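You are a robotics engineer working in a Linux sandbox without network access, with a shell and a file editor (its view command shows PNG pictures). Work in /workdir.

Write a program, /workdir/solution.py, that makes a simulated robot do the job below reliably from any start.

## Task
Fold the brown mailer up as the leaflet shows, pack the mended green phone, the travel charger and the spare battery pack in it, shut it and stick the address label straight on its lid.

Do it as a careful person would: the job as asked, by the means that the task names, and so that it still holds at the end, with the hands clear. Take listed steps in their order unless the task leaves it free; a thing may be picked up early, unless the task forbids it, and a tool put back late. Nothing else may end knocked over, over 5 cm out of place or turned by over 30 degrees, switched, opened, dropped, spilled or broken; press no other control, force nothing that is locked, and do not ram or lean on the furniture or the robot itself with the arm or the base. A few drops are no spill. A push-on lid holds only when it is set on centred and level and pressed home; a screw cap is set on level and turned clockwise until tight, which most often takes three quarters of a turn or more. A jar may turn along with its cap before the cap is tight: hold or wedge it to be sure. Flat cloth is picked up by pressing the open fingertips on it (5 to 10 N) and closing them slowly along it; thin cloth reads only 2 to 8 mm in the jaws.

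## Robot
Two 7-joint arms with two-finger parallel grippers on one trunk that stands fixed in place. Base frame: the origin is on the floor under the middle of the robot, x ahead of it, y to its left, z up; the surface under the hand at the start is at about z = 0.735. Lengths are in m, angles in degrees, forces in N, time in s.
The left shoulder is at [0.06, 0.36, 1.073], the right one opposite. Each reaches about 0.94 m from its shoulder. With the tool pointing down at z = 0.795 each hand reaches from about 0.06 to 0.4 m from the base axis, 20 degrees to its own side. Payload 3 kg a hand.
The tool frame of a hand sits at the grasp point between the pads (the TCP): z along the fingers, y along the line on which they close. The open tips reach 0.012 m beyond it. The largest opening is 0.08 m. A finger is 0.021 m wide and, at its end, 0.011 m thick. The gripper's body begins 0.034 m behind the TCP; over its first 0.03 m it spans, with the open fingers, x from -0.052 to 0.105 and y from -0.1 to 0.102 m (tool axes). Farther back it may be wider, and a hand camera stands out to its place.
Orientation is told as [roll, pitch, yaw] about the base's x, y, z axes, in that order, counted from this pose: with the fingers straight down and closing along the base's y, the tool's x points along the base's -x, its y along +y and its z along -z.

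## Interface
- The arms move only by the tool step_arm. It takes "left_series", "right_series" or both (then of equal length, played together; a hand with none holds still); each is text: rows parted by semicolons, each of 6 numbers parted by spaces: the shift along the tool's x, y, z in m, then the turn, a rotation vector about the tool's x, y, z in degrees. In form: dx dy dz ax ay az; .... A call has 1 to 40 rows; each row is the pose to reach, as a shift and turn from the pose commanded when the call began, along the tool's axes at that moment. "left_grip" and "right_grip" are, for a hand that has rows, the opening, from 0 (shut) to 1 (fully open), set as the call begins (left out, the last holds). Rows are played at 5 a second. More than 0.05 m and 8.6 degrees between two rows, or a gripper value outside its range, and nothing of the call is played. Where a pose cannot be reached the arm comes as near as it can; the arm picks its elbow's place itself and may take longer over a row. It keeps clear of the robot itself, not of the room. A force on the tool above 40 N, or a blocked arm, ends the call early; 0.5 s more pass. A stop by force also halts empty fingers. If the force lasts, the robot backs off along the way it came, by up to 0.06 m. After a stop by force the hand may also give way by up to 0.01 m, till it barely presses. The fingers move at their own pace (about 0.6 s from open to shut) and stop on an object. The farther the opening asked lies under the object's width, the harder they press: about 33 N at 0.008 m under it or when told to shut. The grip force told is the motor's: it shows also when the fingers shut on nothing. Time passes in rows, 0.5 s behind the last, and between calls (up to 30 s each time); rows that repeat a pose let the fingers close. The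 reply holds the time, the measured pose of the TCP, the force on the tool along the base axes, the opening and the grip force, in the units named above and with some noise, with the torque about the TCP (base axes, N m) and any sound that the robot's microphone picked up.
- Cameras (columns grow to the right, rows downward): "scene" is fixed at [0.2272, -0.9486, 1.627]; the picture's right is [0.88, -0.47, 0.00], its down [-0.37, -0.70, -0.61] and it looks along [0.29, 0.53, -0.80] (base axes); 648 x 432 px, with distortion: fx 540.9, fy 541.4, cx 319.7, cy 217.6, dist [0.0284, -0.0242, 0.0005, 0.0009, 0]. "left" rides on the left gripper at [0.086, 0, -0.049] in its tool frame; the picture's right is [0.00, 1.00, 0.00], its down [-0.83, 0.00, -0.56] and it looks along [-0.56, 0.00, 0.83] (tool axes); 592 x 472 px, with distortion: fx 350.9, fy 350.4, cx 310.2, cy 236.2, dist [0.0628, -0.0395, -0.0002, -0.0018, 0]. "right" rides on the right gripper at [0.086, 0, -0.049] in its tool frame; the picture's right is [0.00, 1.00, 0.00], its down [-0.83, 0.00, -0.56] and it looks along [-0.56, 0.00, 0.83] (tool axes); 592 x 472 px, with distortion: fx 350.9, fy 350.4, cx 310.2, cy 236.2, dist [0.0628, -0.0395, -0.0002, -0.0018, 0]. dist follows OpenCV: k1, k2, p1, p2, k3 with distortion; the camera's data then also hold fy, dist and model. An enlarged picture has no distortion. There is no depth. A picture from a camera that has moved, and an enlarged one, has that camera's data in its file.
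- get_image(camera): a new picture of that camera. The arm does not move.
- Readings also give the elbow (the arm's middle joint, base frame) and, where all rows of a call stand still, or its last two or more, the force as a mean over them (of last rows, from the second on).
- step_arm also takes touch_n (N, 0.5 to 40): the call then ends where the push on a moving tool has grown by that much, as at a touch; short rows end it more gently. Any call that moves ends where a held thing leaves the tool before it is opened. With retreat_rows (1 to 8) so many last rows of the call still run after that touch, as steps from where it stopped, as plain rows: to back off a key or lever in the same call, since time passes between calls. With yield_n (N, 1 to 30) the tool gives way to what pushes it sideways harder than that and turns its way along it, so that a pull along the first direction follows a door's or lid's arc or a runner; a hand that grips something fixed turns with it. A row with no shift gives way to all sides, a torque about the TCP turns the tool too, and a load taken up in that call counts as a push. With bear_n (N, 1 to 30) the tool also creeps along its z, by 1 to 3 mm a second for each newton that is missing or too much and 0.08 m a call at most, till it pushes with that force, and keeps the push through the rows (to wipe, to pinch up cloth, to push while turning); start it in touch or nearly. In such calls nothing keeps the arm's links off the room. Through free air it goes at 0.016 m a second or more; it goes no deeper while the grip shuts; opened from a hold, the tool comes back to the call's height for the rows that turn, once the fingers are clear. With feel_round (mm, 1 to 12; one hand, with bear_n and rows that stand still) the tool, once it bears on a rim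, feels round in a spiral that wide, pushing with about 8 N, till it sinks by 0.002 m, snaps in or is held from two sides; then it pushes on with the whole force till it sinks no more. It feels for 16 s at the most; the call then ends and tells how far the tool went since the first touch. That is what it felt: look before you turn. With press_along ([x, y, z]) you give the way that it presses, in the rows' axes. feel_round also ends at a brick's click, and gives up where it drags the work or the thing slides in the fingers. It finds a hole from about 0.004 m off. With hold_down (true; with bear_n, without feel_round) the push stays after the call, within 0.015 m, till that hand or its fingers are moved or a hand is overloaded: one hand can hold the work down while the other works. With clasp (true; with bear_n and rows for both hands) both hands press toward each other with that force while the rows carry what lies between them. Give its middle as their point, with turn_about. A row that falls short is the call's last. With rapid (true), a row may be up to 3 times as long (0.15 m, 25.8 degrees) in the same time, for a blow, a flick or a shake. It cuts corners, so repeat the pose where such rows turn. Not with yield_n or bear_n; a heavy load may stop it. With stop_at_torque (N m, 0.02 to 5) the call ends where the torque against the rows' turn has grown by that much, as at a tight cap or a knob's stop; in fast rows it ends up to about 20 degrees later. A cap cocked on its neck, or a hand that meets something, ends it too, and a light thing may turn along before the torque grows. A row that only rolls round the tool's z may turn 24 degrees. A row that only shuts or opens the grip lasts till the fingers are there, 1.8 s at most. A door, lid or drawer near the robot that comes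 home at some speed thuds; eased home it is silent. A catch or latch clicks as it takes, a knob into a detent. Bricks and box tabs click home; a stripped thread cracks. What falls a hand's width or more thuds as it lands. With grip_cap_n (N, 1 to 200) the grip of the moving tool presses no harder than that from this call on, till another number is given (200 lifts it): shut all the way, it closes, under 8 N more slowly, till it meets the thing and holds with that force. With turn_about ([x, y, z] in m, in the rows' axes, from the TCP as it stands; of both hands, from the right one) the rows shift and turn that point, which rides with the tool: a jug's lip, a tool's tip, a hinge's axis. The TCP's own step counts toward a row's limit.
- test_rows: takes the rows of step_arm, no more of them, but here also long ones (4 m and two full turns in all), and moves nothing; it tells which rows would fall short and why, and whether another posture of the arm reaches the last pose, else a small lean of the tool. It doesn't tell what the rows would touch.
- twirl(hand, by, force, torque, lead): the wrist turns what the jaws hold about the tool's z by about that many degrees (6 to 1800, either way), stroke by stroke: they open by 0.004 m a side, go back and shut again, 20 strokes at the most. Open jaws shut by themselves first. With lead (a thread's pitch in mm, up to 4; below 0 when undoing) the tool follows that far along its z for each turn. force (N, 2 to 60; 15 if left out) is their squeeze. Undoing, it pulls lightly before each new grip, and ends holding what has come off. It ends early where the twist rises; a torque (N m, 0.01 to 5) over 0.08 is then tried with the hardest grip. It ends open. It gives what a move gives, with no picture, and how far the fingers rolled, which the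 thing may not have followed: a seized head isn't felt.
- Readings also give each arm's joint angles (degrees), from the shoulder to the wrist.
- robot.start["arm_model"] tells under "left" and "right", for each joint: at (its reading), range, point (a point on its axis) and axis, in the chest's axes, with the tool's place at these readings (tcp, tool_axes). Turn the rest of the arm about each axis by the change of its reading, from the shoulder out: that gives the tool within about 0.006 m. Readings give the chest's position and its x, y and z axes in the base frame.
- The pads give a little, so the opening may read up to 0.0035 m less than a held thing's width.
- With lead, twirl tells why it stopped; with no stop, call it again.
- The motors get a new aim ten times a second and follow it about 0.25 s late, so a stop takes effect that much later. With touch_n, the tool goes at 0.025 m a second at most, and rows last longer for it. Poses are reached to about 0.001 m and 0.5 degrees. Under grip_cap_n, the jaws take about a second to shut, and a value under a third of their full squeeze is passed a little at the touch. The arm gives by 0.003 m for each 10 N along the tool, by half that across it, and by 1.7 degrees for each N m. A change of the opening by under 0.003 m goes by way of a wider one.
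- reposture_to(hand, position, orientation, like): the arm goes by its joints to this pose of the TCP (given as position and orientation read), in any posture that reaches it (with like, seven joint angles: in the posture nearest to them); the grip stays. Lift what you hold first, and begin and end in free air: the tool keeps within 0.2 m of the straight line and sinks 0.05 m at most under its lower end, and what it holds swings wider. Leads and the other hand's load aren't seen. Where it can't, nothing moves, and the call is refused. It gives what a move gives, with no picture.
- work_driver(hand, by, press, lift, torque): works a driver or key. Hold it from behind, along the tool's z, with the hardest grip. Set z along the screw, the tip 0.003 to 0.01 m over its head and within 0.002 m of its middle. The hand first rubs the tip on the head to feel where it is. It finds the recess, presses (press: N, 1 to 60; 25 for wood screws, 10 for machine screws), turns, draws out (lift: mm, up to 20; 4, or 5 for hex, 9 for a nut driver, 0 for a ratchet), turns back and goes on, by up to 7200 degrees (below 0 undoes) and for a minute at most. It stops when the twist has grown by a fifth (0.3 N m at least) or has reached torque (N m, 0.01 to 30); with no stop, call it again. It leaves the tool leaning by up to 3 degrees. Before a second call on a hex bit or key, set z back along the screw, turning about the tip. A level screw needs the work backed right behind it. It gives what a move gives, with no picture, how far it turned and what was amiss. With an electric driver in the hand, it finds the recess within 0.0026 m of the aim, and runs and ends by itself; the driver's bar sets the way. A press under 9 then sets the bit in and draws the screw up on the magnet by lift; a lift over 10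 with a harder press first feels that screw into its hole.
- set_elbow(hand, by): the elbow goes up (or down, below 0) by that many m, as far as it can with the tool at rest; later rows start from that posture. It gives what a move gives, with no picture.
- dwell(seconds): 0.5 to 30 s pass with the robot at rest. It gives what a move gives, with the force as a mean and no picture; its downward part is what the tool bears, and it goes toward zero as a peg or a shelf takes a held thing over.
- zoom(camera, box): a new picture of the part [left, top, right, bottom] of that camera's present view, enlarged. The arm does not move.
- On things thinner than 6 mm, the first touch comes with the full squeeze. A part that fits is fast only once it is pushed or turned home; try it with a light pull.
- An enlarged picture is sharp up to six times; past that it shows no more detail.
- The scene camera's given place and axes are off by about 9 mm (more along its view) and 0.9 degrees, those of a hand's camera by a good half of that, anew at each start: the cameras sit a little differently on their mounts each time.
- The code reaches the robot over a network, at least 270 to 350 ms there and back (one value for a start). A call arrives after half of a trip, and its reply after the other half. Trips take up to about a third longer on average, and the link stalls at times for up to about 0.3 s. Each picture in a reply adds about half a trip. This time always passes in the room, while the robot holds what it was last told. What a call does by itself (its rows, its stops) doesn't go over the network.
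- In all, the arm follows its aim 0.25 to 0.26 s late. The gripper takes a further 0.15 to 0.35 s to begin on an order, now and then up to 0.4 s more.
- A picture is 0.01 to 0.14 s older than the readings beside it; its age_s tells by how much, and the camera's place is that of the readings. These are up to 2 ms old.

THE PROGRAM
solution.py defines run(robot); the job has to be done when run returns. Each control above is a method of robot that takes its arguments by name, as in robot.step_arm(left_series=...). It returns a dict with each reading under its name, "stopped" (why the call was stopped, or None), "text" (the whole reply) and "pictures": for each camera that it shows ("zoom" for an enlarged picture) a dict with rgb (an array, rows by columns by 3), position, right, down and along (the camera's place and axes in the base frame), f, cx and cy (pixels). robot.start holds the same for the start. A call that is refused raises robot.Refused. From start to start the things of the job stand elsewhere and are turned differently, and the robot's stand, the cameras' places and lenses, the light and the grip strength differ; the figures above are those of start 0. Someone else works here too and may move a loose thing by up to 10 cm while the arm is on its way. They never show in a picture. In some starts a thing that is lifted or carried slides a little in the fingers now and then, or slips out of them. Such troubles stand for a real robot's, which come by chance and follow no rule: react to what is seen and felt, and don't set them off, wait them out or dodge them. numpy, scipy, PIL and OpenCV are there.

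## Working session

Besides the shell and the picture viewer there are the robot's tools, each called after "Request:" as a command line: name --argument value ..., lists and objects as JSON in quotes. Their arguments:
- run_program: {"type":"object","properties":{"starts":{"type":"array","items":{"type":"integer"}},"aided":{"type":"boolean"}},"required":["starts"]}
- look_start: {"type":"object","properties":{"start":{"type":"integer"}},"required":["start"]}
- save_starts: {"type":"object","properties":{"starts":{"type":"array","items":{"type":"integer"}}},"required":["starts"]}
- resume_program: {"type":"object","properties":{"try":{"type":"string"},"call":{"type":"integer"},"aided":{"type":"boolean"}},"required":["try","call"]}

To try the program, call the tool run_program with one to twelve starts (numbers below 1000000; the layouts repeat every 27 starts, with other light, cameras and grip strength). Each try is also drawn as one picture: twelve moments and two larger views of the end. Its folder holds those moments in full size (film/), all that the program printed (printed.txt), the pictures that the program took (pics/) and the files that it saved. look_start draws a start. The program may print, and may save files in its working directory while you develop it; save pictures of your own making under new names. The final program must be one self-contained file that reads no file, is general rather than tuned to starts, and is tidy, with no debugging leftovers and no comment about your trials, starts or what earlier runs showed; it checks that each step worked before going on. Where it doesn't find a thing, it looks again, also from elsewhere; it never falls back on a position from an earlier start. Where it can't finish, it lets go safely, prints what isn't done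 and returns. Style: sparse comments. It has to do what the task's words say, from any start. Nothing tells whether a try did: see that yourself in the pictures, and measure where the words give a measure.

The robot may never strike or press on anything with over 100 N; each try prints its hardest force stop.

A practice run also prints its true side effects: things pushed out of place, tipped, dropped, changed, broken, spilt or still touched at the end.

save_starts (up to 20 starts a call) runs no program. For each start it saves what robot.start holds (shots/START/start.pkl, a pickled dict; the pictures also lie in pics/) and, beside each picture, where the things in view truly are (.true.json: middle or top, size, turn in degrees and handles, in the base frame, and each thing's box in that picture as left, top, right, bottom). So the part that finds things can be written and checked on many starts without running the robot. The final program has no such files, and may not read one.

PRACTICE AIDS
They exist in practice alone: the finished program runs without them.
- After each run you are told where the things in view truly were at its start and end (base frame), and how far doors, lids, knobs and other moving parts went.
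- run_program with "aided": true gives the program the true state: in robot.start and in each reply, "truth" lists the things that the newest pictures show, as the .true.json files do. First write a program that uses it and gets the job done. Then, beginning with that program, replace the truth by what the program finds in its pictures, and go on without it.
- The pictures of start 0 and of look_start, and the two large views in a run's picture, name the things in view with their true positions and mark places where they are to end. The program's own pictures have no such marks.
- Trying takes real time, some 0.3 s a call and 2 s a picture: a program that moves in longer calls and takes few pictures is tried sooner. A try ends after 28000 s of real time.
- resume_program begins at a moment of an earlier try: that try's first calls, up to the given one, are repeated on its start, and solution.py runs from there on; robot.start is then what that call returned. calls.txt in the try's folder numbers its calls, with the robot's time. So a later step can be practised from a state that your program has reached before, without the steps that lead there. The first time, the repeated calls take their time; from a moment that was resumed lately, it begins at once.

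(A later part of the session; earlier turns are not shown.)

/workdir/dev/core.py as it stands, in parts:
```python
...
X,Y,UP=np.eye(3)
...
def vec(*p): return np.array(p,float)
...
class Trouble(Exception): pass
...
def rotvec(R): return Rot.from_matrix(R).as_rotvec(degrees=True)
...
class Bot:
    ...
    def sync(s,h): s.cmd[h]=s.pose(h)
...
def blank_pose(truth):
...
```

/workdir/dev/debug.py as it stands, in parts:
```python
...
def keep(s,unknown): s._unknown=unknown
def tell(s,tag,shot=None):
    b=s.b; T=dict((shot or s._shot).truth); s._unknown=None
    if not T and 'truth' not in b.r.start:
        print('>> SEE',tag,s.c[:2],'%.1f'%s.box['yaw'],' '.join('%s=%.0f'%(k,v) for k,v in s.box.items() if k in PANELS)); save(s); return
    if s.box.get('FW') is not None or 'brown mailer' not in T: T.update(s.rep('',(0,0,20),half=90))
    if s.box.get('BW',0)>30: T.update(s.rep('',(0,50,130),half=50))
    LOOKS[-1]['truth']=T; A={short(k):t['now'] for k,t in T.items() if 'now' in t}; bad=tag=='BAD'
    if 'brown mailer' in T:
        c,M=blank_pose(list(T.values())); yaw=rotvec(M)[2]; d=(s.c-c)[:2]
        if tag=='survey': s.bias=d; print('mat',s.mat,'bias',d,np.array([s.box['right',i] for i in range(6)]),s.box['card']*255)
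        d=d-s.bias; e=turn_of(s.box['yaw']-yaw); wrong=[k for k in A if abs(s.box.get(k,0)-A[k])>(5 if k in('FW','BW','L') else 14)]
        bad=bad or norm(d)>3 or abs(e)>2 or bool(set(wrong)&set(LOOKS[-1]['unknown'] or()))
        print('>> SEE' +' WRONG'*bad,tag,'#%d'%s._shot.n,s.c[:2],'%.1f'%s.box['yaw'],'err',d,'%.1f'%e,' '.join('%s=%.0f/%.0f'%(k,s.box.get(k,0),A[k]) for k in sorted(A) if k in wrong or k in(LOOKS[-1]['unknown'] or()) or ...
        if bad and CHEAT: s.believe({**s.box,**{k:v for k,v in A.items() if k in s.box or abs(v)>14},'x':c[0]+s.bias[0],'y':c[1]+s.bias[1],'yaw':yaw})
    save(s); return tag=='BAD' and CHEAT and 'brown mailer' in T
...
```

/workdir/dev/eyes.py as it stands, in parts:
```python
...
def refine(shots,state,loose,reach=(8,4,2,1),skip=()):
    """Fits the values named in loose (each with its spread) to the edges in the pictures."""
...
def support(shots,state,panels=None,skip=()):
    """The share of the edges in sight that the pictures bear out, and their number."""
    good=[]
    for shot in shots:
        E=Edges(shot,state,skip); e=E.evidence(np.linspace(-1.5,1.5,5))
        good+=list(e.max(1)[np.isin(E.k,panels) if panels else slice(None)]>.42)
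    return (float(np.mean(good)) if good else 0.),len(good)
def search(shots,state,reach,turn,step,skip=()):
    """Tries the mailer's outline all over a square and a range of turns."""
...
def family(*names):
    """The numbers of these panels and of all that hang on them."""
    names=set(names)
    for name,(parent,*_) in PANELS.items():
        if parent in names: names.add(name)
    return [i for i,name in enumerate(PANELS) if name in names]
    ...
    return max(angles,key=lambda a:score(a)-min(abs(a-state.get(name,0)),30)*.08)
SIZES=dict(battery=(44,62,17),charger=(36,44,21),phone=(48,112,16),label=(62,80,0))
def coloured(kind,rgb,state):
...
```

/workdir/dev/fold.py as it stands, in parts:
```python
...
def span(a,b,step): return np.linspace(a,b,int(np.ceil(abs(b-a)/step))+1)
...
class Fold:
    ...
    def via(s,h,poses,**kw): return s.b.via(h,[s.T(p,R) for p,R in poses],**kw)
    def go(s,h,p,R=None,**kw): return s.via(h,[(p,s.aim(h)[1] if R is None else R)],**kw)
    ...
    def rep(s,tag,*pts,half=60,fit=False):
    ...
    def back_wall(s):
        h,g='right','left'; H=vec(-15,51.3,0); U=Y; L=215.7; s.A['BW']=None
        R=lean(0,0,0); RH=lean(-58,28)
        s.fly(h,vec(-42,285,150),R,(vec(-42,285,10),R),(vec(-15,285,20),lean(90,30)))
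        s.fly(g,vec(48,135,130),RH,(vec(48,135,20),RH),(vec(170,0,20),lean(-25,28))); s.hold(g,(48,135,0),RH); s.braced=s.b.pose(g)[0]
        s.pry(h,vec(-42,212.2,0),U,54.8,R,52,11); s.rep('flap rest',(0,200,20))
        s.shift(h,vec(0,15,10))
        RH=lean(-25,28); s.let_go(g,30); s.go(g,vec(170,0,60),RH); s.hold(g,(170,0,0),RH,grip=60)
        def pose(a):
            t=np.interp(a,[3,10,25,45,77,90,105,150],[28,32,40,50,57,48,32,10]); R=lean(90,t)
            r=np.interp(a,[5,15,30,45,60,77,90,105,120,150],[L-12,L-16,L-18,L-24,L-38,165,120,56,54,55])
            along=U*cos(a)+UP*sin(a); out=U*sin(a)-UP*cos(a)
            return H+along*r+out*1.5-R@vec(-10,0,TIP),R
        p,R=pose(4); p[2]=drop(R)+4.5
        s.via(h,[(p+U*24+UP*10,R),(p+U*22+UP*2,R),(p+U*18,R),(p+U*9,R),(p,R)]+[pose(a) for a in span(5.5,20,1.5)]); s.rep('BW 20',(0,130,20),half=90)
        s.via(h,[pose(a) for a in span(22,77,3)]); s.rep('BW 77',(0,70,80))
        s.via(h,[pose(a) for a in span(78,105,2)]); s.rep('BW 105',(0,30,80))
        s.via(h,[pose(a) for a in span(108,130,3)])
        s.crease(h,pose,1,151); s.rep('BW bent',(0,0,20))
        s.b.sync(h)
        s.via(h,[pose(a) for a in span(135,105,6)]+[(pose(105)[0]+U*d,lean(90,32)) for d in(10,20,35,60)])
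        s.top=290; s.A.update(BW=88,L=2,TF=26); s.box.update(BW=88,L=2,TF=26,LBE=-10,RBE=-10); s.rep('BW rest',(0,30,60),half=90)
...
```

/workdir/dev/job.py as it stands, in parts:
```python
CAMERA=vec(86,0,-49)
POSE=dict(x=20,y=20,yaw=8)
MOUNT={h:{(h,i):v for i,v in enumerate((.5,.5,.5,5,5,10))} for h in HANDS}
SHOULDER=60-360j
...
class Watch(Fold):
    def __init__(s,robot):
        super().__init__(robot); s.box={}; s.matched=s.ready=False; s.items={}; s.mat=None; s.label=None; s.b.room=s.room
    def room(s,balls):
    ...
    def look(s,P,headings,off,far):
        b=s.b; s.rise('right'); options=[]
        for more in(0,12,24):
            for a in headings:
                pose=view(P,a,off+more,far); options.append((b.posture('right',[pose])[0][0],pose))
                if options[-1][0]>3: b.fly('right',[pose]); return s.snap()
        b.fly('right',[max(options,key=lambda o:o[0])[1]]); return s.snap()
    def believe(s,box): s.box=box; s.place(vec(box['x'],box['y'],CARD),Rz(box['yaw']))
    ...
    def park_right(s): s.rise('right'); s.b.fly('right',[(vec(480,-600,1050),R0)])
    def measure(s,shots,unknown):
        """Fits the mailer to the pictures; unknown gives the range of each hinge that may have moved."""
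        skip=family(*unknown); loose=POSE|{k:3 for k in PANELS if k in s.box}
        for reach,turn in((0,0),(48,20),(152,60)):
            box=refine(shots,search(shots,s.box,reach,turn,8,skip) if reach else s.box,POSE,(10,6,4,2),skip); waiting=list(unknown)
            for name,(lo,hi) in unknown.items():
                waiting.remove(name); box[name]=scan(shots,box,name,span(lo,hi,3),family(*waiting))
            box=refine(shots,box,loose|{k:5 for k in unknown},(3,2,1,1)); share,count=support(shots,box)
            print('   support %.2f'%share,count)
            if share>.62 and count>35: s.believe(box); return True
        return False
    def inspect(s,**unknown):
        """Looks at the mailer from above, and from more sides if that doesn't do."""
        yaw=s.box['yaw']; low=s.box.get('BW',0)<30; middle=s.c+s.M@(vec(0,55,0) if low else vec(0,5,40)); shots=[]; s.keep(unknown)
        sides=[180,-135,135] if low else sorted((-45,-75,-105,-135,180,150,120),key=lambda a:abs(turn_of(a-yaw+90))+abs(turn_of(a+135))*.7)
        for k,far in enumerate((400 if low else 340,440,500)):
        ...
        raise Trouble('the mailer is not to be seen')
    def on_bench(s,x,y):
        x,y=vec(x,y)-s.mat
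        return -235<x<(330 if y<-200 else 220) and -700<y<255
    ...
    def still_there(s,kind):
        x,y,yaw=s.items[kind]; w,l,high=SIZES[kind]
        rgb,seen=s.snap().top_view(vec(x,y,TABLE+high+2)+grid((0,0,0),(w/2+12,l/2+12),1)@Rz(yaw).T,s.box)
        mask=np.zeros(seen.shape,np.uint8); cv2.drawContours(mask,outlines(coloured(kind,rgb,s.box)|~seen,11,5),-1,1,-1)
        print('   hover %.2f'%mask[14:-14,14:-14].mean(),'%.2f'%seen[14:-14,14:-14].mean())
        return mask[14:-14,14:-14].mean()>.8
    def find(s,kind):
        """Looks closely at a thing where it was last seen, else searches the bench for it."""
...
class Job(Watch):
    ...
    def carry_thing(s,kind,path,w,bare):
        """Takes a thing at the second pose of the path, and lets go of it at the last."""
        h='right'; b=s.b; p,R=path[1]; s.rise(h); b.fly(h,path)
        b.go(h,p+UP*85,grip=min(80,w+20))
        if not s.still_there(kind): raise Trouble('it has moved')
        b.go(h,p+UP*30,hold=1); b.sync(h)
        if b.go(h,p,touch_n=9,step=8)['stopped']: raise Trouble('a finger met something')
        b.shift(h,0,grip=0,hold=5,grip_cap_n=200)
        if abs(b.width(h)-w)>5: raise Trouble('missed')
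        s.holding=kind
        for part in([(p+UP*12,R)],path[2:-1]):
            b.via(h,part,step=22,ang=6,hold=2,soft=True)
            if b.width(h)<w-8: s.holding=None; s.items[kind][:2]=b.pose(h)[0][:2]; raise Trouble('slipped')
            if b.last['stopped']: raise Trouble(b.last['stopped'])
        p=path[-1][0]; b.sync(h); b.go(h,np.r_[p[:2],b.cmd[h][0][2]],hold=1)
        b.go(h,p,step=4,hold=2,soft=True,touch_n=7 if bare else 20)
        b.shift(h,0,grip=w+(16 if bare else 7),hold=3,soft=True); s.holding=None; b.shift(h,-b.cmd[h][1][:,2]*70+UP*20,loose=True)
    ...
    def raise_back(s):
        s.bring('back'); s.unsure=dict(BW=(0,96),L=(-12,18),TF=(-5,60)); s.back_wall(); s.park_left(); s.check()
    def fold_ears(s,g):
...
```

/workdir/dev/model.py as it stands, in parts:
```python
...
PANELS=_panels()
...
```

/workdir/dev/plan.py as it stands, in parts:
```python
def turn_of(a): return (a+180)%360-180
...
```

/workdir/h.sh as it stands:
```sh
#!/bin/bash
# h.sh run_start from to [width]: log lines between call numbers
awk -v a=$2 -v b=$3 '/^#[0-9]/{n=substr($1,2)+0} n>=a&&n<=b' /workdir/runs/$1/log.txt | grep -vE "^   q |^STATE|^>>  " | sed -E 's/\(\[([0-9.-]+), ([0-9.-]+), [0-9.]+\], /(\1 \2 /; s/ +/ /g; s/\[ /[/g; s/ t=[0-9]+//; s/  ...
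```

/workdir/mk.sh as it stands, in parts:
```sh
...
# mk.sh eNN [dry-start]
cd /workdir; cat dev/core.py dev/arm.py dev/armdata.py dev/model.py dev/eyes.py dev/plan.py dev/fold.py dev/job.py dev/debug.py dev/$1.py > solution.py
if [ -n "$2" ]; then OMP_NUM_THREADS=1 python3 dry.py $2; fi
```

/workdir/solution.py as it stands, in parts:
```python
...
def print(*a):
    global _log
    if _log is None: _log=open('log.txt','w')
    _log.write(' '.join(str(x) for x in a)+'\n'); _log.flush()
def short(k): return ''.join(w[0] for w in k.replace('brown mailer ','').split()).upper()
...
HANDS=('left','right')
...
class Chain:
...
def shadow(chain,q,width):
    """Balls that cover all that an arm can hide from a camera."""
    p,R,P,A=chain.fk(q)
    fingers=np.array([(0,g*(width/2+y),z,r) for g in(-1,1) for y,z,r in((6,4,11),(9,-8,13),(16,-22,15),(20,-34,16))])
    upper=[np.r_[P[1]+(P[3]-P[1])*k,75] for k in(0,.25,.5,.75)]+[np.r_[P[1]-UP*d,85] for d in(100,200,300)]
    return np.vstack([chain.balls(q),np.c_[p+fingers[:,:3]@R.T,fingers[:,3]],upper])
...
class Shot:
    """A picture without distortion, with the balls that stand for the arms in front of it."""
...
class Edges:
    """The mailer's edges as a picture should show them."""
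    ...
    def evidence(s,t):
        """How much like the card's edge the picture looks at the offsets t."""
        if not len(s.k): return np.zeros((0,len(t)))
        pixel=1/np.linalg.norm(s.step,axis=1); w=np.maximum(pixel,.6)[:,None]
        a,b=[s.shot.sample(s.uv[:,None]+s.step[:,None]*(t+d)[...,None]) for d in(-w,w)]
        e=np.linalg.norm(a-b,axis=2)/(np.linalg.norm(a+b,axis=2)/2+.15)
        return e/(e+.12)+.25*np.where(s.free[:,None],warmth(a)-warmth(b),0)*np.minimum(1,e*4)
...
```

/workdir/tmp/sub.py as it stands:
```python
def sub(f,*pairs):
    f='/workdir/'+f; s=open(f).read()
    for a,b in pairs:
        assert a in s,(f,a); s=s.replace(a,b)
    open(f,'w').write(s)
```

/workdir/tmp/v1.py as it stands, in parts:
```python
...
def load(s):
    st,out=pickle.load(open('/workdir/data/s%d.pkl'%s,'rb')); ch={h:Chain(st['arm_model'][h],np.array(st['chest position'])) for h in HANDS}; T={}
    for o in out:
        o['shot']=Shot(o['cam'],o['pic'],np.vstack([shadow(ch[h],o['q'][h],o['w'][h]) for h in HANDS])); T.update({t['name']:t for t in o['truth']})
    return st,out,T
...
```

```bash
cd /workdir; sed -n '/^#321/,/side rolled/p' runs/092_start7/log.txt | grep -E "^#|^>>" | head -24 | cut -c1-130; echo;  sed -n '/^#63[5-9]/,/side rest/p' runs/092_start6/log.txt | grep -E "^#|^>>" | head -44 | cut -c1-130; ls runs | wc -l; grep -h "pried" runs/0[4-8]*/log.txt | grep -E "IW" | cut -c1-130 | tail -20
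```

```text
#636 t=1224 r [-245.6  -23.7   19.1] err [1.2 0.3 1. ] 0.3 F [0.4 0.1 0.4] w 0.0 g 238 
#637 t=1225 r [-256.4  -24.2   36.9] err [ 0.3 -0.2 -1.2] 0.3 F [-0.6  0.2  0.1] w 0.0 g 248 
>> side pried LFE=85 LIW=15 RBE=-18 RLW=-8 ([0.546, -0.367, 0.739], 78.0, 0)
#639 t=1228 r [-48.6 -64.1  56.9] err [ 1.4 -1.1  0.9] 0.2 F [ 0.  -1.5 -0.3] w 0.0 g 74 
>> FW pushed BW=73 FW=93 LBE=80 LFE=85 RBE=-18 ([0.546, -0.367, 0.739], 78.0, 0)
#641 t=1234 r [-48.3  25.  202. ] err [1.7 0.  0. ] 0.1 F [-0.4  0.1 -0.3] w 0.0 g 120 
>> BW pushed BW=93 L=5 RBE=-18 RLW=-8 TF=26 ([0.546, -0.367, 0.739], 78.0, 0)
#643 t=1237 r [-231.1  -20.7  262. ] err [-1.1 -0.7  2. ] 0.2 F [-0.9  0.2 -0.2] w 0.0 g 291 
>> squared BW=89 FW=86 RBE=-18 RLW=-8 ([0.546, -0.367, 0.739], 78.0, 0)
#645 t=1243 r [-196.7   -9.6   78.2] err [0.3 0.4 0.7] 0.2 F [-1.  -1.5 -1. ] w 0.0 g 224 
>> side 24 LFE=85 LIW=38 LOW=16 LWT=14 RBE=-18 ([0.546, -0.367, 0.739], 78.0, 1)
#647 t=1250 r [-85.  -10.7 110. ] err [ 1.4 -0.7  0.5] 0.3 F [-0.9  0.6  0.8] w 0.0 g 89 
>> side up LFE=86 LIW=62 LOW=70 LWT=13 RBE=-18 ([0.546, -0.367, 0.739], 78.0, 0)
>>  LFE=86 LIW=62 LOW=70 LWT=13 RBE=-18 ([0.546, -0.367, 0.739], 78.0, 0)
#650 t=1252 r [-78.8  -9.9 105.7] err [0.4 0.1 0.5] 0.4 F [ 0.  -0.5  1.1] w 0.0 g 82 
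>> side 45 LFE=87 LIW=66 LOW=73 LWT=13 RBE=-18 ([0.546, -0.367, 0.739], 78.0, 0)
>>  LFE=87 LIW=66 LOW=73 LWT=13 RBE=-18 ([0.546, -0.367, 0.739], 78.0, 0)
#653 t=1254 r [-88.4 -10.1 104.5] err [ 0.7 -0.1 -0.7] 0.4 F [-1.4 -1.1  0.7] w 20.1 g 90 
#654 t=1256 r [-99.4  -9.8 104.8] err [-0.3  0.2 -0.4] 0.4 F [-0.3  0.3  0.9] w 39.6 g 101 
#655 t=1258 r [-109.    -9.8  105.6] err [0.1 0.2 0.4] 0.3 F [ 0.  -1.1  0.9] w 59.9 g 109 
#656 t=1260 r [-92.3 -10.1  75.5] err [ 0.9 -0.1  0.5] 0.4 F [0.  0.3 1.1] w 59.9 g 88 
>> side 95 LBE=88 LFE=88 LIW=98 LOW=82 LWT=11 ([0.546, -0.366, 0.739], 78.0, 0)
>>  LBE=88 LFE=88 LIW=98 LOW=82 LWT=11 ([0.546, -0.366, 0.739], 78.0, 0)
#659 t=1264 r [-70.4 -10.6  66.1] err [ 0.4 -0.6  1.1] 0.2 F [-2.4 -0.1  2.2] w 52.0 g 67 
#660 t=1266 r [-74.5 -10.8  58. ] err [ 0.3 -0.8  1. ] 0.1 F [-1.5 -0.6  3. ] w 44.5 g 71 
#661 t=1267 r [-74.7 -11.1  45.6] err [ 0.1 -1.1  0.6] 0.1 F [-0.8 -1.1  3. ] w 44.5 g 71 
#662 t=1268 r [-80.2 -11.7  45. ] err [-0.4 -1.7  2. ] 0.2 F [-3.9  0.3  4.1] w 32.7 g 77 
>> side rolled LBE=91 LFE=91 LIW=136 LOW=90 LWT=7 RBE=-18 ([0.546, -0.366, 0.738], 78.0, 0)
#664 t=1271 r [-91.9 -10.7  46. ] err [-1.9 -0.7  1.2] 0.3 F [-4.6 -3.6  1.6] w 8.3 g 89 
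#665 t=1275 r [-92.  -12.3  37.4] err [-2.  -2.3  9.6] 1.6 F [-9.8  5.1 26.7] w 9.3 g 87 
>> side pressed LBE=90 LFE=90 LIW=102 LOW=90 LWT=79 RBE=-18 ([0.546, -0.366, 0.738], 78.0, 0)
#667 t=1277 r [-91.9 -12.6  36.9] err [-1.9 -2.6 11.4] 1.9 F [-8.7  4.9 31.4] w 9.3 g 87 heard: click
>> side pressed LBE=90 LFE=90 LIW=100 LOW=90 LWT=80 RBE=-18 ([0.546, -0.366, 0.738], 78.0, 0)
#669 t=1279 r [-91.3 -12.3  38.7] err [-1.3 -2.3  2.9] 0.7 F [-3.8 -5.6  7. ] w 15.2 g 88 
#670 t=1281 r [-91.2 -13.9  37.2] err [-1.2 -3.9 11.4] 2.8 F [-0.5  0.6  4.9] w 15.2 g 88 touch
>> side home LBE=90 LFE=90 LIW=96 LOW=90 LWT=84 RBE=-18 ([0.546, -0.366, 0.738], 78.0, 0)
#672 t=1283 r [-91.2 -38.  113.4] err [-1.2 -0.7  2.4] 2.3 F [ 0.4  0.2 -0.4] w 15.2 g 104 
>> side rest LFE=89 LIW=96 LOW=90 LWT=84 RBE=-18 ([0.546, -0.366, 0.739], 78.0, 0)
110
>> pried False LBE=80 LFE=84 LIW=-2 LOW=1 LWT=4 RBE=-13 RFE=-10 RIW=1 RWT=-1 ([0.53, -0.312, 0.739], 90.0, 0)
>> pried False LBE=80 LFE=84 LIW=11 LOW=25 LWT=19 RBE=-13 RFE=-10 RIW=1 RWT=-1 ([0.53, -0.312, 0.74], 90.0, 1)
>> pried True LBE=79 LFE=84 LIW=9 LOW=29 LWT=17 RBE=-13 RFE=-10 RIW=1 ROW=1 ([0.53, -0.312, 0.742], 90.0, 2)
>> pried True LBE=80 LFE=85 LIW=36 LWT=15 RBE=-13 RFE=-10 RIW=1 RWT=-1 ([0.529, -0.312, 0.739], 90.0, 0)
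>> side pried LIW=14 RBE=-13 RFE=-10 RIW=1 RWT=-1 ([0.529, -0.312, 0.739], 90.0, 0)
>> pried True LBE=80 LFE=85 LIW=38 LWT=12 ([0.53, -0.312, 0.739], 90.0, 0)
>> side pried LIW=16 ([0.53, -0.312, 0.739], 90.0, 0)
>> pried True LBE=80 LFE=85 LIW=40 LWT=12 ([0.529, -0.312, 0.739], 90.0, 0)
>> side pried LFE=85 LIW=17 ([0.529, -0.312, 0.739], 90.0, 0)
>> pried True LBE=80 LFE=85 LIW=40 LWT=12 ([0.53, -0.312, 0.739], 90.0, 0)
>> side pried LFE=85 LIW=17 ([0.53, -0.312, 0.739], 90.0, 0)
>> pried True BW=84 FW=85 LBE=89 LFE=89 LIW=90 LOW=90 LWT=90 RFE=-32 ([0.607, -0.258, 0.739], -99.0, 0)
>> side pried BW=84 FW=85 LBE=89 LFE=89 LIW=90 LOW=90 LWT=90 ([0.607, -0.258, 0.739], -99.0, 0)
>> pried True FW=83 LBE=90 LIW=98 LOW=90 LWT=81 RBE=83 RFE=94 RIW=16 RWT=34 ([0.612, -0.303, 0.739], -90.0, 0)
>> side pried BW=83 FW=83 LBE=90 LIW=98 LOW=90 LWT=81 RIW=3 RWT=14 ([0.612, -0.303, 0.739], -90.0, 0)
```

```bash
cd /workdir; cat > tmp/w1.py <<'E'
import pickle,sys,json,glob,numpy as np,time,cv2
G={};exec(open('/workdir/solution.py').read(),G);globals().update({k:v for k,v in G.items() if k not in('print','__builtins__')})
_st=pickle.load(open('/workdir/data/s0.pkl','rb'))[0]
CH={h:Chain(_st['arm_model'][h],np.array(_st['chest position'])) for h in HANDS}
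def looks(run):
    L=pickle.load(open('/workdir/runs/%s/looks.pkl'%run,'rb')); fs=sorted(glob.glob('/workdir/runs/%s/pics/*.json'%run))
    return L,fs
if __name__=='__main__':
    L,fs=looks('092_start4'); print(len(L),len(fs)); print([l['n'] for l in L]); print([f.split('/')[-1] for f in fs][3:40]); print(open(fs[5]).read())
E
python3 tmp/w1.py; head -30 runs/092_start4/calls.txt; grep -n "arm_model" -r dry.py | head
```

```text
35 88
[5, 8, 11, 14, 17, 20, 23, 26, 29, 32, 35, 38, 42, 51, 54, 57, 61, 77, 96, 114, 127, 131, 134, 137, 140, 143, 147, 185, 197, 247, 260, 271, 298, 326, 354]
['006_right.json', '010_right.json', '014_right.json', '018_right.json', '022_right.json', '026_right.json', '030_right.json', '034_right.json', '037_right.json', '041_right.json', '045_right.json', '048_right.json', '054_right.json', '066_right.json', '069_right.json', '073_right.json', '078_right.json', '098_right.json', '121_right.json', '142_right.json', '156_right.json', '161_left.json', '164_left.json', '168_left.json', '171_left.json', '174_left.json', '179_right.json', '197_zoom.json', '211_zoom.json', '222_right.json', '223_zoom.json', '235_right.json', '236_zoom.json', '255_zoom.json', '257_zoom.json', '267_zoom.json', '269_zoom.json']
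{"position": [0.4696, -0.3918, 0.9948], "right": [0.0014, 1.0, 0.0011], "down": [0.9495, -0.0017, 0.3136], "along": [0.3136, 0.0007, -0.9495], "f": 350.9, "cx": 310.2, "cy": 236.2, "fy": 350.4, "dist": [0.0628, -0.0395, -0.0002, -0.0018, 0], "model": "radial", "age_s": 0.028}
1 5.3 s reposture_to
2 10.1 s reposture_to
3 11.5 s dwell
4 11.8 s get_image
5 23.5 s reposture_to
6 24.9 s dwell
7 25.3 s get_image
8 28.6 s reposture_to
9 30.0 s dwell
10 30.4 s get_image
11 34.1 s reposture_to
12 35.5 s dwell
13 36.0 s get_image
14 41.6 s reposture_to
15 43.0 s dwell
16 43.4 s get_image
17 48.3 s reposture_to
18 49.6 s dwell
19 50.0 s get_image
20 53.8 s reposture_to
21 55.2 s dwell
22 55.6 s get_image
23 59.0 s reposture_to
24 60.3 s dwell
25 60.8 s get_image
26 63.6 s reposture_to
27 65.0 s dwell
28 65.4 s get_image
29 68.2 s reposture_to
30 69.5 s dwell
10:        s.start=st;s.F=[0,0,0];s._n=1;s.t=0;s.ch={h:G['Chain'](st['arm_model'][h],np.array(st['chest position'])) for h in G['HANDS']}
```

```bash
cd /workdir; cat > tmp/w1.py <<'E'
import pickle,sys,json,glob,numpy as np,time,cv2,os
G={};exec(open('/workdir/solution.py').read(),G);globals().update({k:v for k,v in G.items() if k not in('print','__builtins__')})
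G['print']=lambda *a:None
_st=pickle.load(open('/workdir/data/s0.pkl','rb'))[0]
CH={h:Chain(_st['arm_model'][h],np.array(_st['chest position'])) for h in HANDS}
def looks(run):
    L=pickle.load(open('/workdir/runs/%s/looks.pkl'%run,'rb')); fs=[f for f in sorted(glob.glob('/workdir/runs/%s/pics/*.json'%run),key=lambda f:int(os.path.basename(f).split('_')[0])) if f.endswith(('_right.json','_left.json')) and '/000_' not in f]
    assert len(fs)>=len(L),(len(fs),len(L))
    for l,f in zip(L,fs):
        l['file']=f; l['run']=run; l['A']={short(k):t['now'] for k,t in l['truth'].items() if 'now' in t}
    return L
def shot_of(l):
    pic=json.load(open(l['file'])); pic['rgb']=cv2.imread(l['file'][:-4]+'png')[...,::-1]
    return Shot(l['cam'],pic,np.vstack([shadow(CH[h],l['q'][h],l['w'][h]) for h in HANDS]))
def draw(shot,state,k=2,crop=True):
    im=cv2.resize(np.uint8(shot.rgb[...,::-1]*255),None,fx=k,fy=k); E=Edges(shot,state); e=E.evidence(np.linspace(-1.5,1.5,5)).max(1) if len(E.k) else []
    for uv,g in zip(E.uv,e): cv2.circle(im,tuple(np.int32(((uv+.5)*k-.5)*8)),10,(0,255,0) if g>.42 else(0,0,255),-1,shift=3)
    return im
def mont(ims,cols=2,w=700):
    ims=[cv2.resize(i,(w,int(w*i.shape[0]/i.shape[1])),interpolation=cv2.INTER_AREA) for i in ims]
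    while len(ims)%cols: ims.append(ims[0]*0)
    cv2.imwrite('/workdir/tmp/m.png',np.vstack([np.hstack(ims[i:i+cols]) for i in range(0,len(ims),cols)]))
if __name__=='__main__':
    ims=[]
    for run,n in(('092_start4',298),('092_start6',734),('092_start6',677),('092_start6',566)):
        l=[l for l in looks(run) if l['n']==n][0]; print(l['A'],l['unknown'])
        ims.append(draw(shot_of(l),{**l['box'],**l['A']}))
    mont(ims)
E
python3 tmp/w1.py
```

```text
{'RWT': -1.2, 'RIW': 1.4, 'ROW': -0.0, 'RBE': -10.9, 'RFE': -10.3, 'RLW': 0.7, 'TF': 26.6, 'BW': 72.9, 'FW': 70.7, 'L': 0.8} {'LBE': (-15, 120), 'LFE': (-15, 120)}
{'LWT': 83.4, 'LFE': 90.7, 'LIW': 95.9, 'LOW': 90.5, 'LBE': 90.8, 'FW': 83.1, 'LLW': 0.1, 'TF': 25.5, 'BW': 83.7, 'L': 0.5} {'RBE': (-15, 120), 'RFE': (-15, 120)}
{'RWT': -1.1, 'RIW': 1.3, 'ROW': -0.0, 'RFE': -9.2, 'RBE': -18.4, 'RLW': -8.2, 'TF': 25.6, 'FW': 84.8, 'BW': 83.9, 'L': 1.3} {}
{'TF': 24.7, 'L': 1.5, 'RLW': -8.3, 'LLW': 0.4, 'FW': 84.1, 'BW': 88.9, 'RFE': -9.3, 'RBE': -18.6, 'LFE': -9.3} {'BW': (0, 96), 'L': (-12, 18), 'TF': (-5, 60)}
```

View /workdir/tmp/m.png

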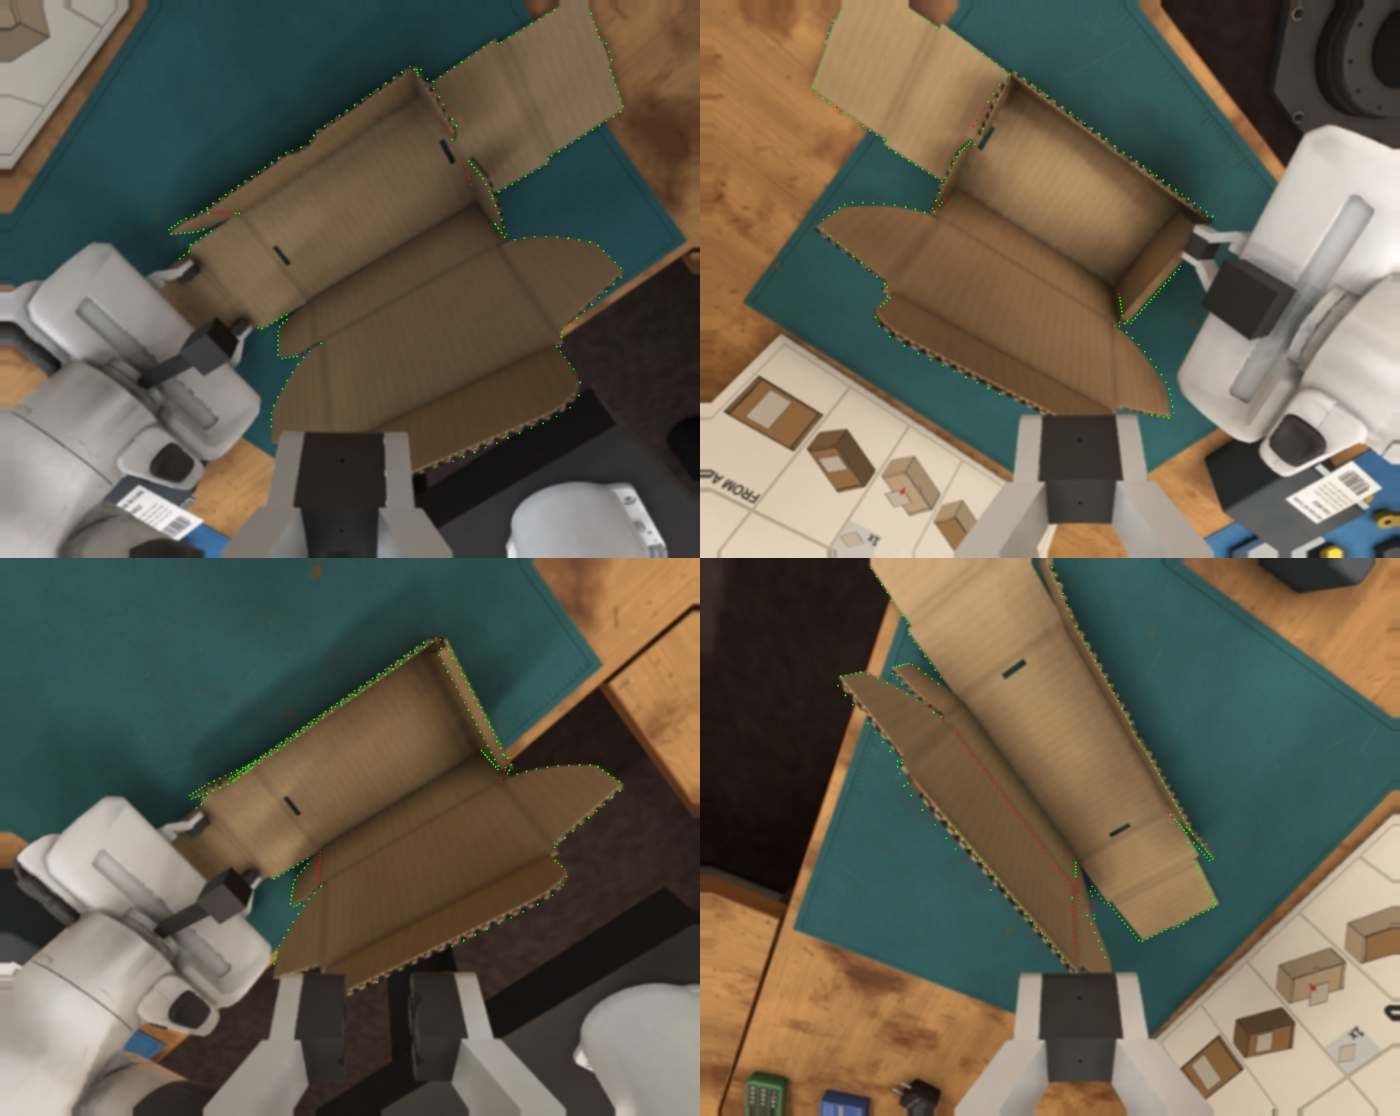

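```bash
cd /workdir; cat > tmp/w2.py <<'E'
from w1 import *
LEVER=dict(BW=215,L=150,OW=126,WT=65)
def merit(shots,state,skip=(),w=2):
    return sum((Edges(shot,state,skip).evidence(np.linspace(-w,w,5)).max(1)-.48).sum() for shot in shots)
def scan(shots,state,name,lo,hi,skip=()):
    lever=LEVER.get(name,LEVER.get(name[1:],55)); now=state.get(name,0)
    return max(span(lo,hi,220/lever),key=lambda a:merit(shots,{**state,name:a},skip,2.5)-min(abs(a-now),30)*.06)
def fit(shots,box,unknown,verbose=False):
    walls={k:(62,97) for k in('FW','BW') if box.get(k,0)>50}; free=walls|unknown; best=None
    loose=POSE|{k:4 for k in PANELS if k in box or k in free}
    for reach,turn in((0,0),(1,0),(48,20),(152,60)):
        b=dict(box)
        if reach>1: b=search(shots,b,reach,turn,8,family(*unknown))
        if reach: b=refine(shots,b,POSE|{k:4 for k in walls},(10,6,4,2),family(*unknown))
        for k in PANELS:
            if k in free: b[k]=scan(shots,b,k,*free[k])
        b=refine(shots,b,loose,(5,3,2,1,1)); m=merit(shots,b); share,count=support(shots,b)
        if verbose: print('   try',reach,'%.2f %d %.1f'%(share,count,m))
        if best is None or m>best[0]: best=m,b,share,count
        if share>.84 and count>35: break
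    return best
if __name__=='__main__':
  for run in sys.argv[1:]:
    L=looks(run); bias=None
    for l in L:
        if not l['box'].get('FW') or l['unknown'] is None: continue
        shot=shot_of(l); t0=time.time(); unknown={k:v for k,v in l['unknown'].items() if k not in('L','TF') or 'BW' not in l['unknown']}
        m,b,share,count=fit([shot],l['box'],unknown); t1=time.time()-t0
        c,M=blank_pose(list(l['truth'].values())); A=l['A']
        tr=refine([shot],{**l['box'],**A},POSE,(5,3,2,1)); 
        print(run[4:],l['n'],'%.1fs'%t1,'m %.0f/%.0f'%(m,merit([shot],tr)),'%.2f %d'%(share,count),np.array([b['x']-c[0],b['y']-c[1],turn_of(b['yaw']-rotvec(M)[2])]),' '.join('%s=%.0f/%.0f'%(k,b.get(k,0),A.get(k,np.nan)) for k in PANELS if k in('FW','BW','L') or k in unknown or abs(b.get(k,0)-A.get(k,b.get(k,0)))>7))
E
cd tmp; OMP_NUM_THREADS=1 python3 w2.py 092_start4 092_start6 092_start7
```

```text
start4 185 0.4s m 121/121 0.98 251 [ 2.4 -1.4  0.2] FW=87/86 BW=0/-0 L=0/nan
start4 197 0.2s m 138/138 0.98 253 [ 2.1 -1.5  0. ] FW=85/84 BW=0/0 L=0/nan
start4 247 1.3s m 109/110 0.92 262 [ 2.3 -1.4  0.6] FW=84/84 BW=86/86 L=2/1
start4 260 0.6s m 121/123 0.99 278 [ 1.8 -1.1  0. ] FW=85/85 BW=81/81 L=2/1
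start4 271 0.6s m 101/104 0.99 253 [ 2.3 -0.8  0.2] FW=85/85 BW=81/81 L=1/1
start4 298 1.4s m 91/91 0.93 231 [ 1.7 -1.3 -0.2] FW=71/71 BW=73/73 L=1/1 LFE=89/nan LBE=82/nan
start4 326 1.4s m 92/91 0.93 233 [ 2.  -1.2 -0.2] FW=71/71 BW=74/74 L=1/1 LFE=90/nan LBE=86/nan
start4 354 1.4s m 89/90 0.94 231 [ 1.9 -1.2  0.2] FW=72/71 BW=74/74 L=1/1 LFE=88/nan LBE=86/nan
start6 506 0.4s m 124/125 0.97 247 [1.4 1.4 0. ] FW=86/86 BW=0/-0 L=0/0
start6 518 0.2s m 133/134 0.97 257 [ 1.4  1.5 -0.4] FW=85/85 BW=0/0 L=0/0
start6 566 7.3s m 105/92 0.83 287 [ 2.2  1.4 -0.5] FW=84/84 BW=89/89 L=1/2 RLW=0/-8
start6 583 0.6s m 118/121 0.96 311 [ 1.3  2.5 -0. ] FW=85/85 BW=80/80 L=2/0 RLW=0/-8
start6 594 0.7s m 96/92 0.95 273 [ 0.9  1.2 -0.2] FW=85/85 BW=80/80 L=1/0 RLW=0/-8
start6 621 1.4s m 79/81 0.94 231 [1.1 1.3 0. ] FW=70/70 BW=73/73 L=1/0 LFE=87/nan LBE=81/nan RLW=0/-8
start6 677 0.7s m 101/94 0.94 283 [ 2.5  1.5 -0.1] FW=86/85 BW=83/84 L=2/1 RLW=0/-8
start6 696 0.7s m 122/118 0.97 289 [0.1 2.3 0.2] FW=86/85 BW=83/84 L=2/0 RLW=0/-8
start6 707 0.7s m 113/99 0.98 269 [-0.2  2.4  0.2] FW=86/85 BW=82/84 L=2/0 LBE=84/91
start6 734 1.4s m 114/77 0.97 277 [-1.5  2.   1. ] FW=86/83 BW=80/84 L=4/0 RFE=-0/nan RBE=84/nan
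start6 762 1.4s m 116/75 0.96 279 [-1.6  2.3  1.1] FW=86/83 BW=80/83 L=4/0 RFE=-0/nan RBE=87/nan
start6 790 1.4s m 119/72 0.99 282 [-1.8  1.7  0.7] FW=86/83 BW=79/83 L=4/0 RFE=-1/nan RBE=90/nan
start7 188 0.4s m 110/109 0.96 253 [-2.3 -0.2  0.2] FW=86/86 BW=0/-0 L=0/nan
start7 200 0.2s m 122/124 0.97 253 [-1.9  0.2 -0.2] FW=85/84 BW=0/0 L=0/nan
start7 249 1.3s m 92/91 0.85 289 [-1.8 -0.1  0.5] FW=84/84 BW=87/87 L=2/2
start7 262 0.7s m 119/119 1.00 305 [-2.4  0.1  0.1] FW=85/85 BW=79/79 L=2/1
start7 273 0.7s m 100/99 0.99 273 [-2.2 -0.3 -0.1] FW=85/85 BW=78/79 L=2/1
start7 300 1.4s m 76/76 0.91 232 [-2.3 -0.3 -0.1] FW=70/69 BW=70/71 L=3/1 LFE=89/nan LBE=84/nan
start7 386 1.9s m 70/90 0.86 260 [-2.2 -0.  -0.3] FW=78/77 BW=85/85 L=2/1 LOW=94/nan LWT=1/nan LIW=1/nan
start7 397 6.1s m 49/49 0.83 198 [-2.6  0.3 -0.2] FW=77/77 BW=85/85 L=1/1
start7 483 3.8s m 88/67 0.89 263 [-2.4 -0.  -0.5] FW=78/78 BW=84/85 L=2/1 LOW=1/nan LWT=-0/nan LIW=-0/nan
start7 494 0.7s m 69/68 0.91 227 [-2.3  1.1  0.1] FW=78/78 BW=84/85 L=2/1
start7 584 3.8s m 88/87 0.90 265 [-2.6  0.1 -0.4] FW=78/78 BW=84/85 L=2/1 LOW=1/nan LWT=0/nan LIW=-0/nan
```

```bash
cd /workdir; ./h.sh 092_start4 34 78 150; cat runs/092_start4/printed.txt | tail -8; ls runs/092_start4
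```

```text
 item battery [552.7 -778.4 -45. ] (0.55 -0.777 136.0, 0)
 hover 0.98 1.00
>> TROUBLE missed
 item battery [578.3 -858.9 -45. ] (0.576 -0.857 135.0, 0)
 item charger [459.2 -738.8 -8.5] (0.458 -0.729 -8.0, 0)
 hover 0.96 1.00
#68 r [-534.1 213.6 13. ] err [-0.4 -0.8 7.5] 0.0 F [1. 0.1 1.1] w 35.0 touch
 refused [-114.7 40.5 119.8 136.8 -33. 77.7 25.3] it found no way there; nothing moved
 detour [159.9 121.1 100.6 97.5 109.3 102.7 115.2 150.3 185.1 219.8 243.8 262.4]
 support 1.00 229
>> SEE inspect #77 [567.7 -371.7] 102.9 err [0.1 0.2] 0.1 
>> STEP raising the front wall at time 166.9
 plan 4.1 ((75-111.7j), 1j) 220.0
    def run(robot): drive(robot)
                    ~~~~~^^^^^^^
  File "solution.py", line 1125, in drive
    s.achieve(*step)
    ~~~~~~~~~^^^^^^^
  File "solution.py", line 889, in achieve
    raise Trouble(what)
<run_path>.Trouble: folding the left ears in
calls.txt
film
film.png
log.txt
looks.pkl
pics
printed.txt
solution.py
```

```bash
cd /workdir; cat tmp/sub.py; cat > tmp/ed1.py <<'E'
import sys; sys.path.insert(0,'/workdir/tmp')
from sub import sub
import re
src=open('dev/eyes.py').read()
a=src.index('def scan('); b=src.index('SIZES=dict')
src=src[:a]+'''def merit(shots,state,window=2):
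    return sum((Edges(shot,state).evidence(np.linspace(-window,window,5)).max(1)-.48).sum() for shot in shots)
def scan(shots,state,name,lo,hi):
    """The angle of one hinge that suits the pictures best."""
    lever={'BW':215,'L':150,'LOW':126,'ROW':126}.get(name,60); now=state.get(name,0)
    return max(span(lo,hi,220/lever),key=lambda a:merit(shots,{**state,name:a},2.5)-min(abs(a-now),30)*.06)
def fit_mailer(shots,box,unknown):
    """The mailer's state, or None; unknown gives the range of each hinge that may have moved."""
    walls={k:(62,97) for k in('FW','BW') if box.get(k,0)>50}; free=walls|unknown; skip=family(*unknown); fits=[]
    for reach,turn in((0,0),(1,0),(48,20),(152,60)):
        state=search(shots,box,reach,turn,8,skip) if turn else dict(box)
        if reach: state=refine(shots,state,POSE|{k:4 for k in walls},(10,6,4,2),skip)
        for k in PANELS:
            if k in free: state[k]=scan(shots,state,k,*free[k])
        state=refine(shots,state,POSE|{k:4 for k in PANELS if k in state},(5,3,2,1,1)); share,count=support(shots,state)
        print('   support %.2f'%share,count)
        if share>.7 and count>35: fits.append((merit(shots,state),state))
        if share>.86 and count>35: break
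    return max(fits,key=lambda f:f[0])[1] if fits else None
POSE=dict(x=20,y=20,yaw=8)
'''+src[b:]
open('dev/eyes.py','w').write(src)
src=open('dev/job.py').read()
a=src.index('    def measure('); b=src.index('    def on_bench')
src=src[:a]+'''    def measure(s,shots,unknown):
        box=fit_mailer(shots,s.box,unknown)
        if box: s.believe(box)
        return bool(box)
    def inspect(s,**unknown):
        """Looks at the mailer from above, and from more sides if that doesn't do."""
        yaw=s.box['yaw']; low=s.box.get('BW',0)<30; middle=s.c+s.M@(vec(0,55,0) if low else vec(0,5,40)); shots=[]; s.keep(unknown)
        best=yaw+(180 if 'LFE' in unknown else 0 if 'RFE' in unknown else -90); pull=.7*(best==yaw-90)
        sides=[180,-135,135] if low else sorted((-45,-75,-105,-135,180,150,120),key=lambda a:abs(turn_of(a-best))+abs(turn_of(a+135))*pull)
        for k,far in enumerate((400 if low else 340,440,500)):
            shots=shots[-1:]+[s.look(middle,sides[k:]+sides[:k],18,far)]
            if s.measure(shots,unknown) or(k and s.measure(shots[-1:],unknown)): return s.tell('inspect',shots[-1])
            if s.tell('BAD',shots[-1]): return
        raise Trouble('the mailer is not to be seen')
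'''+src[b:]
open('dev/job.py','w').write(src)
sub('dev/job.py',("POSE=dict(x=20,y=20,yaw=8)\n",""),
("""        return mask[14:-14,14:-14].mean()>.8
""","""        if mask[14:-14,14:-14].mean()>.7 or abs(s.doubted-complex(x,y))<6: return True
        s.doubted=complex(x,y); return False
"""),
("s.mat=None; s.label=None;","s.mat=None; s.label=None; s.doubted=0;"),
("""        b.go(h,p+UP*85,grip=min(80,w+20))
        if not s.still_there(kind): raise Trouble('it has moved')
        b.go(h,p+UP*30,hold=1); b.sync(h)
""","""        b.via(h,[(p+UP*85,R),(p+UP*40,R)],grip=min(80,w+20),hold=1); b.sync(h)
        if not s.still_there(kind): raise Trouble('it has moved')
"""),
("s.unsure=dict(BW=(0,96),L=(-12,18),TF=(-5,60))","s.unsure=dict(BW=(0,97))"),
)
sub('dev/fold.py',("s.rep('flap rest',(0,200,20))","s.rep('flap rest',(0,200,20)); s.box['TF']=26"))
E
python3 tmp/ed1.py; cat dry.py | head -60; ls runs/08*/ -d | tail -8
```

```text
def sub(f,*pairs):
    f='/workdir/'+f; s=open(f).read()
    for a,b in pairs:
        assert a in s,(f,a); s=s.replace(a,b)
    open(f,'w').write(s)
"""kinematic dry run of solution.py: python3 dry.py START"""
import sys,pickle,json,os,numpy as np
os.chdir('/workdir/tmp')
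G={};exec(open('/workdir/solution.py').read(),G)
K=int(os.environ.get('K',0));S=int(sys.argv[1]);st=pickle.load(open('/workdir/shots/%d/start.pkl'%S,'rb'))
t=json.load(open('/workdir/shots/%d/pics/000_scene.true.json'%S));st['truth']=t if isinstance(t,list) else t['things']
class Mock:
    class Refused(Exception): pass
    def __init__(s):
        s.start=st;s.F=[0,0,0];s._n=1;s.t=0;s.ch={h:G['Chain'](st['arm_model'][h],np.array(st['chest position'])) for h in G['HANDS']}
        s.q={h:np.array(st[h+'_joint angles']) for h in s.ch};s.w={h:.08 for h in s.ch}
        s.p={h:(np.array(st[h+'_position'])*1000,G['rpy2R'](st[h+'_orientation'])) for h in s.ch};s.ming=999
    def reply(s,text='',stopped=None):
        s._n+=1;r={'time':s.t,'text':text,'stopped':stopped}
        for h in s.ch: r.update({h+'_position':s.p[h][0]/1000,h+'_orientation':G['R2rpy'](s.p[h][1]),h+'_force':s.F,h+'_torque':[0,0,0],h+'_gripper_width':max(s.w[h],.002),h+'_gripper_force':0,h+'_joint angles':s.q[h]})
        return r
    def step_arm(s,**k):
        rows={h:[np.array(r.split(),float) for r in k[h+'_series'].split(';')] for h in s.ch if h+'_series' in k};p0=dict(s.p);txt='';stop=None
        n=len(list(rows.values())[0]);assert n<=40
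        if k.get('touch_n',9)<4: n=max(1,n*2//3);stop='touch';txt='as much as was asked'
        for h in rows:
            if h+'_grip' in k: s.w[h]=k[h+'_grip']*.08;assert 0<=s.w[h]<=.08
        bad=0;g=999
        for i in range(n):
            for h,v in rows.items():
                new=(p0[h][0]+p0[h][1]@v[i][:3]*1000,p0[h][1]@G['Rot'].from_rotvec(v[i][3:],degrees=True).as_matrix())
                d=G['rotvec'](s.p[h][1].T@new[1])
                assert G['norm'](new[0]-s.p[h][0])<=50.01 and G['norm'](d)<=(8.6 if G['norm'](d[:2])>.01 else 24),'row too long'
                s.p[h]=new;s.q[h],e=s.ch[h].ik(*new,s.q[h],n=12);bad=max(bad,e)
            for h in rows: s.check(h,*s.p[h],s.q[h])
            a,b=[s.ch[h].balls(s.q[h]) for h in s.ch];D=np.linalg.norm(a[:,None,:3]-b[None,:,:3],axis=2)-a[:,None,3]-b[None,:,3]
            if D.min()<g: g=D.min();ij=np.unravel_index(D.argmin(),D.shape);pair=(int(ij[0]),int(ij[1]))
        s.ming=min(s.ming,g)
        if (bad>2 or g<25) and getattr(JOB[0],'step',0)>=K: print('!! step',JOB[0].step,'call',s._n+1,list(rows),'ik %.0f gap %.0f'%(bad,g),*[s.q[h].round().astype(int) for h in rows],*(pair if g<25 else ()))
        s.t+=n*.2+1;return s.reply(txt,stop)
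    def reposture_to(s,hand,position,orientation,like=None):
        for q in np.linspace(s.q[hand],like,14): s.check(hand,*s.ch[hand].fk(q)[:2],q)
        s.q[hand]=np.array(like);s.p[hand]=(np.array(position)*1000,G['rpy2R'](orientation));s.t+=3;return s.reply()
    worst={};cl={};low=[];rooms={}
    def check(s,h,p,R,q=None):
        j=JOB[0]
        if q is not None and j.mat is not None:
            B=s.ch[h].balls(q);P,r=B[:,:3],B[:,3];hi=P[:,2]-735
            s.low+=[(j.step,*b) for b in np.vstack([B,np.r_[p,14]]) if b[2]-b[3]<762]
            d=np.maximum(np.maximum((j.mat[0]+228-P[:,0])*.906+hi*.423,hi-270),np.abs(P[:,1]-j.mat[1])-200)-r;k=(j.step,h[0],'leaf');s.rooms[k]=min(s.rooms.get(k,99),d.min())
            if j.label:
                d=G['box_dist'](P-j.label[0],(-17,-59,-75),(103,59,0))-r;k=(j.step,h[0],'feed');s.rooms[k]=min(s.rooms.get(k,99),d.min())
        if not os.environ.get('N'): return
        if not JOB or getattr(JOB[0],'step',0)<K or JOB[0].c is None or getattr(JOB[0],'carrying',0): return
        j=JOB[0];key=repr(sorted(j.A.items()))
        if key not in s.cl:
            def ok(k): return k is None or (j.A.get(k,0) is not None and ok(G['PANELS'][k][0]))
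            s.cl[key]={k:v for k,v in G['panel_cloud']({k:v or 0 for k,v in j.A.items()},6).items() if ok(k)}
        p,R=j.M.T@(p-j.c),j.M.T@R
        if p[2]>330: return
        for k,v in s.cl[key].items():
            f,b,c=G['hand_dist'](p,R,s.w[h]*1000,v)
            if np.abs(v[:,2]).max()<1: f=9
            arm=99
            if q is not None and np.abs(v[:,2]).max()>100:
runs/082_start7/
runs/083_start7/
runs/084_start7/
runs/085_start7/
runs/086_start7/
runs/087_start7/
runs/088_start7/
runs/089_start7/
```

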